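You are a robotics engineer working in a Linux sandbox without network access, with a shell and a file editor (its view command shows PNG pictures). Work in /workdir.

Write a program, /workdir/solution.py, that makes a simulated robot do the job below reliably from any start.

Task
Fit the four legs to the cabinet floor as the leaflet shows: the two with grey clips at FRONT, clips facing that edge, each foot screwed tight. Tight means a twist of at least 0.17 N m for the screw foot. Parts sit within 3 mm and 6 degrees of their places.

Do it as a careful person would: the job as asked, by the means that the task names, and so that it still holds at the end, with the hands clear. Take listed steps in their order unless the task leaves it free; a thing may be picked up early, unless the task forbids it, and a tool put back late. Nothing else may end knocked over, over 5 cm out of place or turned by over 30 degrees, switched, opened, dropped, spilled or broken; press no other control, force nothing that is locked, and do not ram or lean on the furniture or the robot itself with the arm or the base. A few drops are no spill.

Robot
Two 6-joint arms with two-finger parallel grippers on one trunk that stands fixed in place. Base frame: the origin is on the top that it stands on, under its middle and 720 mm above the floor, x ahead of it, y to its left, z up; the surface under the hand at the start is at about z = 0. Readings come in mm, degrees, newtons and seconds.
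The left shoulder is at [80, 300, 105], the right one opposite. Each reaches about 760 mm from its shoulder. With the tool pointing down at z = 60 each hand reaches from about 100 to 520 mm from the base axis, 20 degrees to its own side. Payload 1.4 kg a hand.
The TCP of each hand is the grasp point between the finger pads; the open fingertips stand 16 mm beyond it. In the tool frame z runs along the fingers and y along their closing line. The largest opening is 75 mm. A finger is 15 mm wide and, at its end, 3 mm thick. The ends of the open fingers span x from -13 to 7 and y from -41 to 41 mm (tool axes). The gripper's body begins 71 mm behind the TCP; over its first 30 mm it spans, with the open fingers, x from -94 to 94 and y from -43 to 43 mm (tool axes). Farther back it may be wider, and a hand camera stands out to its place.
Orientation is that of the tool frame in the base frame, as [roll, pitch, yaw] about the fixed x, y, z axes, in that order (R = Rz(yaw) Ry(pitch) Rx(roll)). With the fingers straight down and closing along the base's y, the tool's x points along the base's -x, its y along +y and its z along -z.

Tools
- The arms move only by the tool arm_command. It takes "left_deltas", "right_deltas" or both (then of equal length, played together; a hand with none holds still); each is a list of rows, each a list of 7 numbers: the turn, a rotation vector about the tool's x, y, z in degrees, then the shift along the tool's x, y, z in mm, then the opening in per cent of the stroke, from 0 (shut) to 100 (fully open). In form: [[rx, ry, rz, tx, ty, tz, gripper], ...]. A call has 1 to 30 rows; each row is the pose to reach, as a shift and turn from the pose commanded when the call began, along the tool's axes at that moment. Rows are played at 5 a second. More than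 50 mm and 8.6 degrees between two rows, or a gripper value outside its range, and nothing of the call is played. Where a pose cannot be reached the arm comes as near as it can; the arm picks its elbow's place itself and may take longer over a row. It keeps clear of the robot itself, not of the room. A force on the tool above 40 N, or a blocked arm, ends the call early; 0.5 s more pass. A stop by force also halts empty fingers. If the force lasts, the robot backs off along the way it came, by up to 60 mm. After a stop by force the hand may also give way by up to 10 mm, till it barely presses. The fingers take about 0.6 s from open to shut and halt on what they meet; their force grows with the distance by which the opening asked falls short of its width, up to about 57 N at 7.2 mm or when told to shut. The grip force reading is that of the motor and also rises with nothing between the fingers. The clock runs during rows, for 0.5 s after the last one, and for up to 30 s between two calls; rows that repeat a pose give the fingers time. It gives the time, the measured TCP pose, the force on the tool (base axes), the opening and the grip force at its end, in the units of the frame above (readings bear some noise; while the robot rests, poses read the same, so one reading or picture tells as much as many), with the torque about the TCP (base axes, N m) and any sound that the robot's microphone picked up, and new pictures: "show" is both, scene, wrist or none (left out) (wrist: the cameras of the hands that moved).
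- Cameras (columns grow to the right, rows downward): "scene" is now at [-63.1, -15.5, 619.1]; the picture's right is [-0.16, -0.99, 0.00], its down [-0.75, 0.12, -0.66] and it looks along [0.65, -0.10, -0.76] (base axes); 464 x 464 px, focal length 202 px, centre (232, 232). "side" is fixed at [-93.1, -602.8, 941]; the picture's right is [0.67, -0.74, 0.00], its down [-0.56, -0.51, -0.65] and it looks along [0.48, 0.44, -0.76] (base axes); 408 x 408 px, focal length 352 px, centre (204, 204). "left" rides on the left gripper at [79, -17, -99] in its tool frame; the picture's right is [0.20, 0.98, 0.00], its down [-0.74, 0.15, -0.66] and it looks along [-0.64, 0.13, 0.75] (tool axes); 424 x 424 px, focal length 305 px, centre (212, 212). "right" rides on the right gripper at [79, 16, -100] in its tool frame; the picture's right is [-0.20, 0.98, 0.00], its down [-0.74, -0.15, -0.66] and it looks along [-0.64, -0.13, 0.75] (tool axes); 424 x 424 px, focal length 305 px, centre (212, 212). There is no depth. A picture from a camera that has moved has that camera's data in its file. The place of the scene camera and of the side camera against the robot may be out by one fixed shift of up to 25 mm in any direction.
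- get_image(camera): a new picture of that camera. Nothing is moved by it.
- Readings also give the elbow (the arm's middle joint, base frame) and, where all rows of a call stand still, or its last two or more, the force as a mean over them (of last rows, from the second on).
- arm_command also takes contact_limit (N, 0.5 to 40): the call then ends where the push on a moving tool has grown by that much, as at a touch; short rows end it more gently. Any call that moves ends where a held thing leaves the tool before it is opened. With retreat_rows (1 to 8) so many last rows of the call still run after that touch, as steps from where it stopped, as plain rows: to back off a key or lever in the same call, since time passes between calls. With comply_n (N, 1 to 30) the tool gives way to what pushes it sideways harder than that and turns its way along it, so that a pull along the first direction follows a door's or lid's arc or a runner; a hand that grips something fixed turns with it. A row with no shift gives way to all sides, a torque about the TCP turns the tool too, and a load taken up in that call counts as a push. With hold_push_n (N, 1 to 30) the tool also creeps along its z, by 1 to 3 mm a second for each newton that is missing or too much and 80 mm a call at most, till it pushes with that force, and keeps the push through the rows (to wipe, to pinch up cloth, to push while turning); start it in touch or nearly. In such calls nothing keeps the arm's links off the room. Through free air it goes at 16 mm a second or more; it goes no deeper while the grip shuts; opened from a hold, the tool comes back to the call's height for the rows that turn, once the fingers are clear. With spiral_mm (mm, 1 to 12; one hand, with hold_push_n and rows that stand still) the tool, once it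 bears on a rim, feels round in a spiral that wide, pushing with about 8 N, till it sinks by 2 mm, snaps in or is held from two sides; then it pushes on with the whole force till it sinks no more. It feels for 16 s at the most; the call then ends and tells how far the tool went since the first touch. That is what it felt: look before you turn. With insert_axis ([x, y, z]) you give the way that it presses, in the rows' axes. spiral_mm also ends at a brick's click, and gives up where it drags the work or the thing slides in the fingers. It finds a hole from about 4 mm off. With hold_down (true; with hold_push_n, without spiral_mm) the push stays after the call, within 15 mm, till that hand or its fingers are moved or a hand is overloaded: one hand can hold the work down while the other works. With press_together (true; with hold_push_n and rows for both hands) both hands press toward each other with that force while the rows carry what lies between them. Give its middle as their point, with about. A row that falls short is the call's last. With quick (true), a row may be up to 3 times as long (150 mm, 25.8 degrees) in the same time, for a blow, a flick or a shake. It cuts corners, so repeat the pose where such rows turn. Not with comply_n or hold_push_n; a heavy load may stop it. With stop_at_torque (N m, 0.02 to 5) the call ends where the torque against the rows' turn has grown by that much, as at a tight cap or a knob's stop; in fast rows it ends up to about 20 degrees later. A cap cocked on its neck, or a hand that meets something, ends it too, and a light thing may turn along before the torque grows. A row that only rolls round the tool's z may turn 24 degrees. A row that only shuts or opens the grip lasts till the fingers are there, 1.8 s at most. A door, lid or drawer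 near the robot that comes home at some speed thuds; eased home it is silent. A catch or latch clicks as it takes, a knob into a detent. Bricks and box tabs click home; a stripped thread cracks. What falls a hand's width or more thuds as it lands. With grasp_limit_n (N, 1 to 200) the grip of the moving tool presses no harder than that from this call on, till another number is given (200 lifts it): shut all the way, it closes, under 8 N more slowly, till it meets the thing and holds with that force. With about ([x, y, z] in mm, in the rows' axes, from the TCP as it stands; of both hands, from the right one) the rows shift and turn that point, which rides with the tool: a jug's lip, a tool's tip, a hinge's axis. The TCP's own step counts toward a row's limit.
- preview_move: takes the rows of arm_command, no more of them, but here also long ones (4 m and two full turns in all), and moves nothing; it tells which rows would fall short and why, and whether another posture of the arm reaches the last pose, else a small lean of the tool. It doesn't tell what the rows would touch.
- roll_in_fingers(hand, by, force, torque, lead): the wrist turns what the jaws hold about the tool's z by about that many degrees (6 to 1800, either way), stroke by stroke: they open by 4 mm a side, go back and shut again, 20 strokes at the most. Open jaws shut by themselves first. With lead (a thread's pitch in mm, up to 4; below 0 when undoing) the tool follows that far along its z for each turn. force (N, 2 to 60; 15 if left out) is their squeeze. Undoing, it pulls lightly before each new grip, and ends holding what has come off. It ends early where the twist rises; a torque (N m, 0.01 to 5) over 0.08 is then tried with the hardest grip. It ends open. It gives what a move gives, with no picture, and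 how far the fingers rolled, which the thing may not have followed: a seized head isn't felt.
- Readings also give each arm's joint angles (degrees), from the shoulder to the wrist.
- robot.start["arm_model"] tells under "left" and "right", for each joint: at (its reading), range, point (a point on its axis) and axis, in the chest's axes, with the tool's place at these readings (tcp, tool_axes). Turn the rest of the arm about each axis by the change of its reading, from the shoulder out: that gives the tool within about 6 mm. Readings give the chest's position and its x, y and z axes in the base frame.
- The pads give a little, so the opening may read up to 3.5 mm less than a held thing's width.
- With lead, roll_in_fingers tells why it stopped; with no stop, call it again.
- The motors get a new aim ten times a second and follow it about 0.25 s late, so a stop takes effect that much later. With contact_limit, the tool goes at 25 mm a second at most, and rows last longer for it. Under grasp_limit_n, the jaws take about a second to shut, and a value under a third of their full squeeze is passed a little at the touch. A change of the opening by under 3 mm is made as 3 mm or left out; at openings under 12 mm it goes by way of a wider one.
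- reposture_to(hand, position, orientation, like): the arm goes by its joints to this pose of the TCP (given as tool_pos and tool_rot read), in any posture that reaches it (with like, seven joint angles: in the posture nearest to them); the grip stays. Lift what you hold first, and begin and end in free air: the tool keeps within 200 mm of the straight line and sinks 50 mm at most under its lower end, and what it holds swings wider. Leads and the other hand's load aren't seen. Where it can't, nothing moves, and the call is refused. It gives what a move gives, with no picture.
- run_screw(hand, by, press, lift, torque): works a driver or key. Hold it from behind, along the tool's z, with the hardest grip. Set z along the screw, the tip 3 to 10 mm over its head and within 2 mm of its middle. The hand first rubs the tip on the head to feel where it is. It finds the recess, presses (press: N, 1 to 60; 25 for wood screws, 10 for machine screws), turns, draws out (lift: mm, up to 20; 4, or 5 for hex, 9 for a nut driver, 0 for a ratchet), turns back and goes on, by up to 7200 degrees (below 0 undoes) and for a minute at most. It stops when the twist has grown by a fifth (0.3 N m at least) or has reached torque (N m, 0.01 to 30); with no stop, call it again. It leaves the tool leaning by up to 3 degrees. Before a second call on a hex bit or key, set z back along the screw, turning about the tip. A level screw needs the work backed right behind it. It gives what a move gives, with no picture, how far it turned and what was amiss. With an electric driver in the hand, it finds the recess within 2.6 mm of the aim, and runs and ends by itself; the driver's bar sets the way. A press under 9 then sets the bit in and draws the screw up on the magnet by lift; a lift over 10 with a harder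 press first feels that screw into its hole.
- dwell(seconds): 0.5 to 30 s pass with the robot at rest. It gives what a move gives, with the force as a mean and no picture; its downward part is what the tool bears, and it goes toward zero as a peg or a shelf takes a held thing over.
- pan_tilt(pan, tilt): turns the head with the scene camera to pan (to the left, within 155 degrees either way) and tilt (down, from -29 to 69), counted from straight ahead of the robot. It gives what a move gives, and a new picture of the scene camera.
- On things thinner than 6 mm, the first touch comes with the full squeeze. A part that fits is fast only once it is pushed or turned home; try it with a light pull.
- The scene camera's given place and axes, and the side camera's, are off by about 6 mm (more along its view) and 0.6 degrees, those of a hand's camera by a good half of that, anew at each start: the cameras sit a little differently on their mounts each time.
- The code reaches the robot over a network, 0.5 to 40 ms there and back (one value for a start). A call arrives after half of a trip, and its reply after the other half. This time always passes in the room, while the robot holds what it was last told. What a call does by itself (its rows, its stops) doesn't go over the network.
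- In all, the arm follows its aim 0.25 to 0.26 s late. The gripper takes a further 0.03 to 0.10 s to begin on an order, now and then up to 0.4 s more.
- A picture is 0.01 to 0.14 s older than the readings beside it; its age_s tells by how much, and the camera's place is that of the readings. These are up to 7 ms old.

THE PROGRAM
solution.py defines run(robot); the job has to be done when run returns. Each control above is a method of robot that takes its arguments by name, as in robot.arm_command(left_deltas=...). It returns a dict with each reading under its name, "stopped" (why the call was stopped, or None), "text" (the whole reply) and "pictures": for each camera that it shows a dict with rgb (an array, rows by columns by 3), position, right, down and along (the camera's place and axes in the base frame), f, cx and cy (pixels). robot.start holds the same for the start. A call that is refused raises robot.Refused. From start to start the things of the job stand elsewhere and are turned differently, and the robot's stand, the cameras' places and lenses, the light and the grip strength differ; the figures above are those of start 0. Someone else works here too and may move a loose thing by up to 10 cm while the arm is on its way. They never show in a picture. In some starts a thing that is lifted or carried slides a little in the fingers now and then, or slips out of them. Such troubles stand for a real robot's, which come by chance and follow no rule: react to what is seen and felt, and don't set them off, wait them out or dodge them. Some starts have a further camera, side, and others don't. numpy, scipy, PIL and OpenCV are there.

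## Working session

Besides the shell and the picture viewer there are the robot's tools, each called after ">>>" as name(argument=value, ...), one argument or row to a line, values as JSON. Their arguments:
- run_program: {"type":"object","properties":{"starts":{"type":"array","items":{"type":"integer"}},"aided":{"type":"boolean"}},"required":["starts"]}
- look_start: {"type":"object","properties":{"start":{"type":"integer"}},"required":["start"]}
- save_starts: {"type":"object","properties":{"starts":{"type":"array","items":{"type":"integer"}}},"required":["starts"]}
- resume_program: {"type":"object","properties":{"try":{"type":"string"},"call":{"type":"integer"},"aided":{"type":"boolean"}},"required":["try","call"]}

Start 0 reads:
clock: 0.0
left_tool_pos: [398.2, 297.8, 134.5]
left_tool_rot: [-179.8, 0.0, -179.9]
left_ft_force: [-0.5, 0.1, -0.8]
left_moment: [0.01, 0.0, 0.0]
left_width: 74.9
left_gripper_force: 0.0
left_joint angles: [0.2, 25.0, 0.0, 71.8, 83.2, 89.8, 0.4]
left_elbow: [192.2, 299.0, 343.9]
right_tool_pos: [397.0, -297.8, 131.1]
right_tool_rot: [179.9, -0.2, 179.9]
right_ft_force: [0.0, 0.0, 0.0]
right_moment: [-0.03, 0.01, 0.02]
right_width: 74.9
right_gripper_force: 0.1
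right_joint angles: [0.2, 24.9, 0.0, 72.8, 82.5, 89.9, 0.4]
right_elbow: [191.0, -299.1, 345.0]
chest position: [-0.1, 0.0, 104.9]
chest axes: [[1.0, 0.0, 0.0], [0.0, 1.0, 0.0], [0.0, 0.0, 1.0]]
head pan, tilt: [-9.0, 49.0]
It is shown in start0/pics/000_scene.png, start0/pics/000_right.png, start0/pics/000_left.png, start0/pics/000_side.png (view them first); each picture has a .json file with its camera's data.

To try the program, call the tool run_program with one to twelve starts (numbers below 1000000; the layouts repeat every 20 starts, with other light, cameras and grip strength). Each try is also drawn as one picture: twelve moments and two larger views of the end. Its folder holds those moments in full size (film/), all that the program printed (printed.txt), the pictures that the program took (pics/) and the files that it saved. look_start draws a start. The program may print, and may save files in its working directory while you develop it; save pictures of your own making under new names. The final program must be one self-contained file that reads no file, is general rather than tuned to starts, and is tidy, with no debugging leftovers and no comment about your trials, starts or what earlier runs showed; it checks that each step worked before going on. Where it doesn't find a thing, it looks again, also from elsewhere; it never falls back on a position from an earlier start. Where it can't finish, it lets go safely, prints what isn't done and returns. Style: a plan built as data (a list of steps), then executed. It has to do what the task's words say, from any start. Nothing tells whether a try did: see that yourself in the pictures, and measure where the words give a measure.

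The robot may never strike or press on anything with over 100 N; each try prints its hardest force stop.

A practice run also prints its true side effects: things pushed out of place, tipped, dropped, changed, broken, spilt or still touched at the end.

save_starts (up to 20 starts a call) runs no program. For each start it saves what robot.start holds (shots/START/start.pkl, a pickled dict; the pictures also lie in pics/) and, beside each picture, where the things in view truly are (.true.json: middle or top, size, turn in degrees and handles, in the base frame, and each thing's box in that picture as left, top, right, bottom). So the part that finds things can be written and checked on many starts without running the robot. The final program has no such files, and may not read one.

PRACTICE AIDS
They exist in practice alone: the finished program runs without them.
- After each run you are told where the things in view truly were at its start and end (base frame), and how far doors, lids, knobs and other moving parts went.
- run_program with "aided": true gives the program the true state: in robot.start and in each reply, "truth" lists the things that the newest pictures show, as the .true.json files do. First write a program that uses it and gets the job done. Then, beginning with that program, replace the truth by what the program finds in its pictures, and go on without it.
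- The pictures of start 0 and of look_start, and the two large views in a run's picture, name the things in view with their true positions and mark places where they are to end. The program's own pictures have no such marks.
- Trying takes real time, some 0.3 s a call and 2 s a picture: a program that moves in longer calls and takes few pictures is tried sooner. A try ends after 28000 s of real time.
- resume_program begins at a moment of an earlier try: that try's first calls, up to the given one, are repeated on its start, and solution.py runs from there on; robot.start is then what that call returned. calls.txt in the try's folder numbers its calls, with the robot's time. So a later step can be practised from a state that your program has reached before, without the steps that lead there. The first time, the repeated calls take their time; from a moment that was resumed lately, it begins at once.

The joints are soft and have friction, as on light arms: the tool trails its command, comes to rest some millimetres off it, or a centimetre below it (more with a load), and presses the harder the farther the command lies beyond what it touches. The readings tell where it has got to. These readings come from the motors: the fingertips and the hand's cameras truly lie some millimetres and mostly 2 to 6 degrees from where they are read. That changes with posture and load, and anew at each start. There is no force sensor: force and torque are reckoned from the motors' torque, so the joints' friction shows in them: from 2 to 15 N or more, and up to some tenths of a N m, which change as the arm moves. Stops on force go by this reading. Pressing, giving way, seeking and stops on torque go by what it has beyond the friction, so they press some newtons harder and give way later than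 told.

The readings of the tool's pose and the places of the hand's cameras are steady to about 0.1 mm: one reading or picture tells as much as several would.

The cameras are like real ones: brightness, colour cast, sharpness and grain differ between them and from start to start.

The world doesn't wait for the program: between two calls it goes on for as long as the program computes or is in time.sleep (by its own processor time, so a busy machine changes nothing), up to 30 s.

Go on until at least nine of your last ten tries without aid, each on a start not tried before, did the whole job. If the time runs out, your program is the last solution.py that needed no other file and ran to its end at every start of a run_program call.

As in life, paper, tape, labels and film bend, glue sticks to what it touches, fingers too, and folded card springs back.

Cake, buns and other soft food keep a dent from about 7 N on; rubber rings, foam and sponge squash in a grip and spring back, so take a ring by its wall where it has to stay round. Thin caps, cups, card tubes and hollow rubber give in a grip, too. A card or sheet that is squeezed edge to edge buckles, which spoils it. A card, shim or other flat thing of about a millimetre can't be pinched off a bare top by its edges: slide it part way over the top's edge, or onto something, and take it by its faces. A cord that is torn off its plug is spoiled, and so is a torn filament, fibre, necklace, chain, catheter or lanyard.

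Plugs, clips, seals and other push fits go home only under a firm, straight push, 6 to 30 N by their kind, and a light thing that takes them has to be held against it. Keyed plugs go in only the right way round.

```bash
cd /workdir; ls -laR . | head -60; nproc; free -g; python3 -V
```

```text
.:
total 16
drwxr-xr-x  4 agent agent 4096 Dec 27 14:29 .
drwxr-xr-x 22 root  root  4096 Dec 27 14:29 ..
drwxr-xr-x  2 agent agent 4096 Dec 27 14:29 pics
drwxr-xr-x  3 agent agent 4096 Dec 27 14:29 start0

./pics:
total 8
drwxr-xr-x 2 agent agent 4096 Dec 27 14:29 .
drwxr-xr-x 4 agent agent 4096 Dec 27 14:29 ..

./start0:
total 12
drwxr-xr-x 3 agent agent 4096 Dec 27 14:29 .
drwxr-xr-x 4 agent agent 4096 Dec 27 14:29 ..
drwxr-xr-x 2 agent agent 4096 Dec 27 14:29 pics

./start0/pics:
total 1152
drwxr-xr-x 2 agent agent   4096 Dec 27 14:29 .
drwxr-xr-x 3 agent agent   4096 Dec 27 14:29 ..
-rw-r--r-- 1 agent agent    196 Jan  1  1970 000_left.json
-rw-r--r-- 1 agent agent 257893 Jan  1  1970 000_left.png
-rw-r--r-- 1 agent agent    194 Jan  1  1970 000_right.json
-rw-r--r-- 1 agent agent 247826 Jan  1  1970 000_right.png
-rw-r--r-- 1 agent agent    196 Jan  1  1970 000_scene.json
-rw-r--r-- 1 agent agent 354665 Jan  1  1970 000_scene.png
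-rw-r--r-- 1 agent agent    196 Jan  1  1970 000_side.json
-rw-r--r-- 1 agent agent 286767 Jan  1  1970 000_side.png
2
               total        used        free      shared  buff/cache   available
Mem:               3           0           3           0           0           3
Swap:              0           0           0
Python 3.13.15
```

View /workdir/start0/pics/000_scene.png

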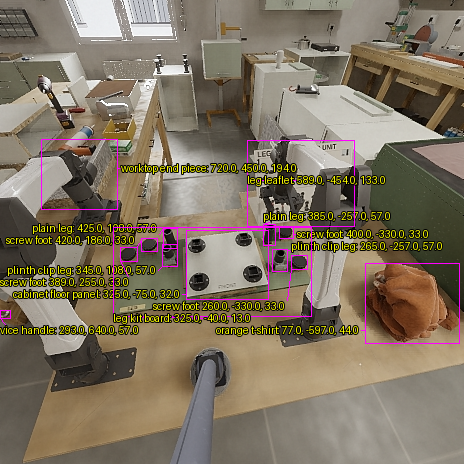

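View /workdir/start0/pics/000_right.png

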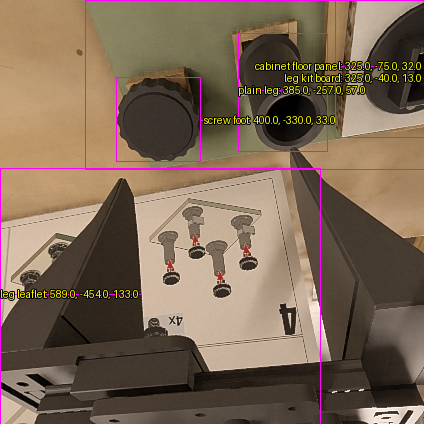

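View /workdir/start0/pics/000_left.png

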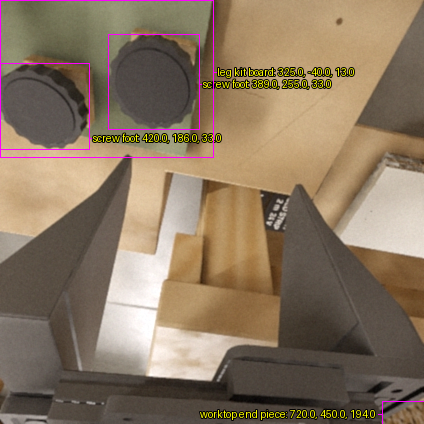

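View /workdir/start0/pics/000_side.png

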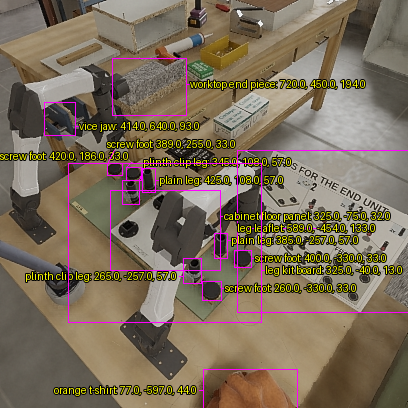

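>>> save_starts(
  starts=[0,1,2,3,4,5,6,7,8,9,10,11,12,13,14,15,16,17,18,19],
)

```text
shots/0: start.pkl, pics/000_scene.true.json, pics/000_right.true.json, pics/000_left.true.json, pics/000_side.true.json
shots/1: start.pkl, pics/000_scene.true.json, pics/000_right.true.json, pics/000_left.true.json, pics/000_side.true.json
shots/2: start.pkl, pics/000_scene.true.json, pics/000_right.true.json, pics/000_left.true.json, pics/000_side.true.json
shots/3: start.pkl, pics/000_scene.true.json, pics/000_right.true.json, pics/000_left.true.json, pics/000_side.true.json
shots/4: start.pkl, pics/000_scene.true.json, pics/000_right.true.json, pics/000_left.true.json, pics/000_side.true.json
shots/5: start.pkl, pics/000_scene.true.json, pics/000_right.true.json, pics/000_left.true.json, pics/000_side.true.json
shots/6: start.pkl, pics/000_scene.true.json, pics/000_right.true.json, pics/000_left.true.json, pics/000_side.true.json
shots/7: start.pkl, pics/000_scene.true.json, pics/000_right.true.json, pics/000_left.true.json, pics/000_side.true.json
shots/8: start.pkl, pics/000_scene.true.json, pics/000_right.true.json, pics/000_left.true.json, pics/000_side.true.json
shots/9: start.pkl, pics/000_scene.true.json, pics/000_right.true.json, pics/000_left.true.json, pics/000_side.true.json
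shots/10: start.pkl, pics/000_scene.true.json, pics/000_right.true.json, pics/000_left.true.json, pics/000_side.true.json
shots/11: start.pkl, pics/000_scene.true.json, pics/000_right.true.json, pics/000_left.true.json, pics/000_side.true.json
shots/12: start.pkl, pics/000_scene.true.json, pics/000_right.true.json, pics/000_left.true.json, pics/000_side.true.json
shots/13: start.pkl, pics/000_scene.true.json, pics/000_right.true.json, pics/000_left.true.json, pics/000_side.true.json
shots/14: start.pkl, pics/000_scene.true.json, pics/000_right.true.json, pics/000_left.true.json, pics/000_side.true.json
shots/15: start.pkl, pics/000_scene.true.json, pics/000_right.true.json, pics/000_left.true.json, pics/000_side.true.json
shots/16: start.pkl, pics/000_scene.true.json, pics/000_right.true.json, pics/000_left.true.json, pics/000_side.true.json
shots/17: start.pkl, pics/000_scene.true.json, pics/000_right.true.json, pics/000_left.true.json, pics/000_side.true.json
shots/18: start.pkl, pics/000_scene.true.json, pics/000_right.true.json, pics/000_left.true.json, pics/000_side.true.json
shots/19: start.pkl, pics/000_scene.true.json, pics/000_right.true.json, pics/000_left.true.json, pics/000_side.true.json
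```

```bash
cd /workdir; cat start0/pics/*.json; python3 -c "
import numpy, scipy, cv2, PIL; print(numpy.__version__, scipy.__version__, cv2.__version__, PIL.__version__)"; pip list 2>/dev/null
```

```text
{"position": [319.0, 281.8, 234.8], "right": [-0.2056, 0.9786, -0.0019], "down": [0.7379, 0.1562, 0.6565], "along": [0.6429, 0.1336, -0.7543], "f": 304.8, "cx": 212.0, "cy": 212.0, "age_s": 0.024}{"position": [319.0, -281.8, 231.0], "right": [0.205, 0.9788, 0.003], "down": [0.7403, -0.157, 0.6536], "along": [0.6402, -0.1317, -0.7568], "f": 304.8, "cx": 212.0, "cy": 212.0, "age_s": 0.036}{"position": [-63.1, -15.5, 619.1], "right": [-0.1572, -0.9876, 0.0], "down": [-0.7458, 0.1187, -0.6555], "along": [0.6474, -0.1031, -0.7552], "f": 202.3, "cx": 232.0, "cy": 232.0, "age_s": 0.017}{"position": [-93.1, -602.8, 941.0], "right": [0.6701, -0.7422, 0.0], "down": [-0.5633, -0.5086, -0.6512], "along": [0.4833, 0.4364, -0.7589], "f": 352.4, "cx": 204.0, "cy": 204.0, "age_s": 0.021}2.3.5 1.16.1 4.12.0 12.3.0
```

```bash
cd /workdir; ls -R shots/0; cat shots/0/pics/000_scene.true.json; python3 -c "
import pickle
s=pickle.load(open('shots/0/start.pkl','rb'))
for k,v in s.items():
    if k=='pictures':
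        for c,p in v.items(): print(c,{a:(b if a!='rgb' else b.shape) for a,b in p.items()})
    else: print(k,repr(v))
"
```

```text
shots/0:
pics
start.pkl

shots/0/pics:
000_left.json
000_left.png
000_left.true.json
000_right.json
000_right.png
000_right.true.json
000_scene.json
000_scene.png
000_scene.true.json
000_side.json
000_side.png
000_side.true.json
{"time_s": 0.0, "things": [{"name": "plinth clip leg", "centre": [345.0, 108.0, 57.0], "size": [40.0, 47.0, 90.0], "yaw": -90.0, "tilt": 0, "foot_top_z": [12.0, 102.0], "box": [162, 244, 177, 266]}, {"name": "plinth clip leg", "centre": [265.0, -257.0, 57.0], "size": [40.0, 47.0, 90.0], "yaw": -90.0, "tilt": 0, "foot_top_z": [12.0, 102.0], "box": [272, 249, 287, 271]}, {"name": "plain leg", "centre": [425.0, 108.0, 57.0], "size": [38.0, 38.0, 90.0], "yaw": -90.0, "tilt": 0, "foot_top_z": [12.0, 102.0], "box": [163, 228, 177, 248]}, {"name": "plain leg", "centre": [385.0, -257.0, 57.0], "size": [38.0, 38.0, 90.0], "yaw": -90.0, "tilt": 0, "foot_top_z": [12.0, 102.0], "box": [263, 224, 275, 245]}, {"name": "screw foot", "centre": [420.0, 186.0, 33.0], "size": [52.0, 52.0, 42.0], "yaw": -90.0, "tilt": 0, "foot_top_z": [12.0, 55.0], "box": [141, 238, 157, 251]}, {"name": "screw foot", "centre": [400.0, -330.0, 33.0], "size": [52.0, 52.0, 42.0], "yaw": -90.0, "tilt": 0, "foot_top_z": [12.0, 55.0], "box": [279, 226, 293, 238]}, {"name": "screw foot", "centre": [389.0, 255.0, 33.0], "size": [52.0, 52.0, 42.0], "yaw": -90.0, "tilt": 0, "foot_top_z": [12.0, 55.0], "box": [120, 247, 137, 261]}, {"name": "screw foot", "centre": [260.0, -330.0, 33.0], "size": [52.0, 52.0, 42.0], "yaw": -90.0, "tilt": 0, "foot_top_z": [12.0, 55.0], "box": [291, 255, 307, 269]}, {"name": "leg leaflet", "centre": [589.0, -454.0, 133.0], "size":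 [420.0, 193.0, 265.0], "yaw": -87.0, "tilt": 0, "foot_top_z": [0.0, 265.0], "box": [247, 140, 354, 226]}, {"name": "cabinet floor panel", "centre": [325.0, -75.0, 32.0], "size": [264.0, 240.0, 39.0], "yaw": -90.0, "tilt": 0, "foot_top_z": [12.0, 51.0], "box": [186, 230, 268, 299]}, {"name": "leg kit board", "centre": [325.0, -40.0, 13.0], "size": [640.0, 265.0, 25.0], "yaw": -90.0, "tilt": 0, "foot_top_z": [0.0, 25.0], "box": [113, 227, 311, 316]}, {"name": "vice jaw", "centre": [414.0, 640.0, 93.0], "moves": "slides", "axis": [1.0, 0.0, 0.0], "now": -2.0, "shut_open": [-2.0, 55.0]}, {"name": "worktop end piece", "centre": [720.0, 450.0, 194.0], "size": [300.0, 200.0, 108.0], "yaw": 0.0, "tilt": 0, "foot_top_z": [140.0, 248.0], "box": [41, 139, 117, 209]}, {"name": "vice handle", "centre": [293.0, 640.0, 57.0], "handles": [[267.0, 640.0, 105.0]], "moves": "turns", "axis": [1.0, 0.0, 0.0], "pivot": [300.0, 640.0, 57.0], "now": 0.0, "shut_open": [0.0, 4900.0], "box": [0, 310, 10, 318]}, {"name": "orange t-shirt", "centre": [77.0, -597.0, 44.0], "corners": [[140.0, -522.0, 61.0], [-13.0, -526.0, 3.0], [12.0, -745.0, 7.0], [161.0, -698.0, 2.0]], "top_z": 144.0, "own_corners": [[-17.0, -605.0, 3.0], [87.0, -579.0, 2.0], [-4.0, -726.0, 12.0], [8.0, -538.0, 1.0]], "lies_open": 0.12, "neck": [187.0, -629.0, 5.0], "box": [365, 263, 459, 343]}]}stopped None
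text 'clock: 0.0\nleft_tool_pos: [398.2, 297.8, 134.5]\nleft_tool_rot: [-179.8, 0.0, -179.9]\nleft_ft_force: [-0.5, 0.1, -0.8]\nleft_moment: [0.01, 0.0, 0.0]\nleft_width: 74.9\nleft_gripper_force: 0.0\nleft_joint angles: [0.2, 25.0, 0.0, 71.8, 83.2, 89.8, 0.4]\nleft_elbow: [192.2, 299.0, 343.9]\nright_tool_pos: [397.0, -297.8, 131.1]\nright_tool_rot: [179.9, -0.2, 179.9]\nright_ft_force: [0.0, 0.0, 0.0]\nright_moment: [-0.03, 0.01, 0.02]\nright_width: 74.9\nright_gripper_force: 0.1\nright_joint angles: [0.2, 24.9, 0.0, 72.8, 82.5, 89.9, 0.4]\nright_elbow: [191.0, -299.1, 345.0]\nchest position: [-0.1, 0.0, 104.9]\nchest axes: [[1.0, 0.0, 0.0], [0.0, 1.0, 0.0], [0.0, 0.0, 1.0]]\nhead pan, tilt: [-9.0, 49.0]'
clock 0.0
left_tool_pos [398.2, 297.8, 134.5]
left_tool_rot [-179.8, 0.0, -179.9]
left_ft_force [-0.5, 0.1, -0.8]
left_moment [0.01, 0.0, 0.0]
left_width 74.9
left_gripper_force 0.0
left_joint angles [0.2, 25.0, 0.0, 71.8, 83.2, 89.8, 0.4]
left_elbow [192.2, 299.0, 343.9]
right_tool_pos [397.0, -297.8, 131.1]
right_tool_rot [179.9, -0.2, 179.9]
right_ft_force [0.0, 0.0, 0.0]
right_moment [-0.03, 0.01, 0.02]
right_width 74.9
right_gripper_force 0.1
right_joint angles [0.2, 24.9, 0.0, 72.8, 82.5, 89.9, 0.4]
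right_elbow [191.0, -299.1, 345.0]
chest position [-0.1, 0.0, 104.9]
chest axes [[1.0, 0.0, 0.0], [0.0, 1.0, 0.0], [0.0, 0.0, 1.0]]
head pan, tilt [-9.0, 49.0]
scene {'position': array([-63.1, -15.5, 619.1]), 'right': array([-0.1572, -0.9876,  0.    ]), 'down': array([-0.7458,  0.1187, -0.6555]), 'along': array([ 0.6474, -0.1031, -0.7552]), 'f': 202.3, 'cx': 232.0, 'cy': 232.0, 'age_s': 0.017, 'rgb': (464, 464, 3)}
right {'position': array([ 319. , -281.8,  231. ]), 'right': array([0.205 , 0.9788, 0.003 ]), 'down': array([ 0.7403, -0.157 ,  0.6536]), 'along': array([ 0.6402, -0.1317, -0.7568]), 'f': 304.8, 'cx': 212.0, 'cy': 212.0, 'age_s': 0.036, 'rgb': (424, 424, 3)}
left {'position': array([319. , 281.8, 234.8]), 'right': array([-0.2056,  0.9786, -0.0019]), 'down': array([0.7379, 0.1562, 0.6565]), 'along': array([ 0.6429,  0.1336, -0.7543]), 'f': 304.8, 'cx': 212.0, 'cy': 212.0, 'age_s': 0.024, 'rgb': (424, 424, 3)}
side {'position': array([ -93.1, -602.8,  941. ]), 'right': array([ 0.6701, -0.7422,  0.    ]), 'down': array([-0.5633, -0.5086, -0.6512]), 'along': array([ 0.4833,  0.4364, -0.7589]), 'f': 352.4, 'cx': 204.0, 'cy': 204.0, 'age_s': 0.021, 'rgb': (408, 408, 3)}
arm_model {'left': {'at': [0.22, 25.02, 0.0, 71.77, 83.23, 89.81, 0.36], 'range': [[-148.0, 173.0], [-88.0, 118.0], [0.0, 0.0], [2.0, 175.0], [-88.0, 88.0], [2.0, 178.0], [-118.0, 118.0]], 'point': [[60.0, 300.0, -40.9], [80.0, 299.9, 0.0], [80.0, 299.9, 0.0], [191.7, 299.5, 239.3], [442.0, 298.5, 269.9], [481.5, 298.4, 195.8], [442.0, 298.4, 160.6]], 'axis': [[0.0, 0.0, -1.0], [0.0038, 1.0, 0.0], [0.0, 0.0, 0.0], [0.0038, 1.0, 0.0], [0.0038, 1.0, 0.0], [1.0, -0.0038, -0.0004], [0.0004, 0.0034, 1.0]], 'slides': [False, False, False, False, False, False, False], 'tcp': [398.0, 297.9, 29.6], 'tool_axes':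 [[-1.0, -0.0024, 0.0004], [-0.0024, 1.0, -0.0034], [-0.0004, -0.0034, -1.0]]}, 'right': {'at': [0.24, 24.87, 0.0, 72.81, 82.54, 89.87, 0.38], 'range': [[-148.0, 173.0], [-88.0, 118.0], [0.0, 0.0], [2.0, 175.0], [-88.0, 88.0], [2.0, 178.0], [-118.0, 118.0]], 'point': [[60.0, -300.0, -40.9], [80.0, -299.9, 0.0], [80.0, -299.9, 0.0], [191.0, -299.4, 239.5], [441.9, -298.4, 266.3], [481.1, -298.2, 192.1], [441.4, -298.3, 157.0]], 'axis': [[0.0, 0.0, 1.0], [-0.0042, 1.0, 0.0], [0.0, 0.0, 0.0], [-0.0042, 1.0, 0.0], [-0.0042, 1.0, 0.0], [-1.0, -0.0042, 0.0039], [-0.0039, 0.0022, -1.0]], 'slides': [False, False, False, False, False, False, False], 'tcp': [396.9, -297.9, 26.1], 'tool_axes': [[-1.0, 0.0024, 0.0039], [0.0024, 1.0, 0.0022], [-0.0039, 0.0022, -1.0]]}}
```

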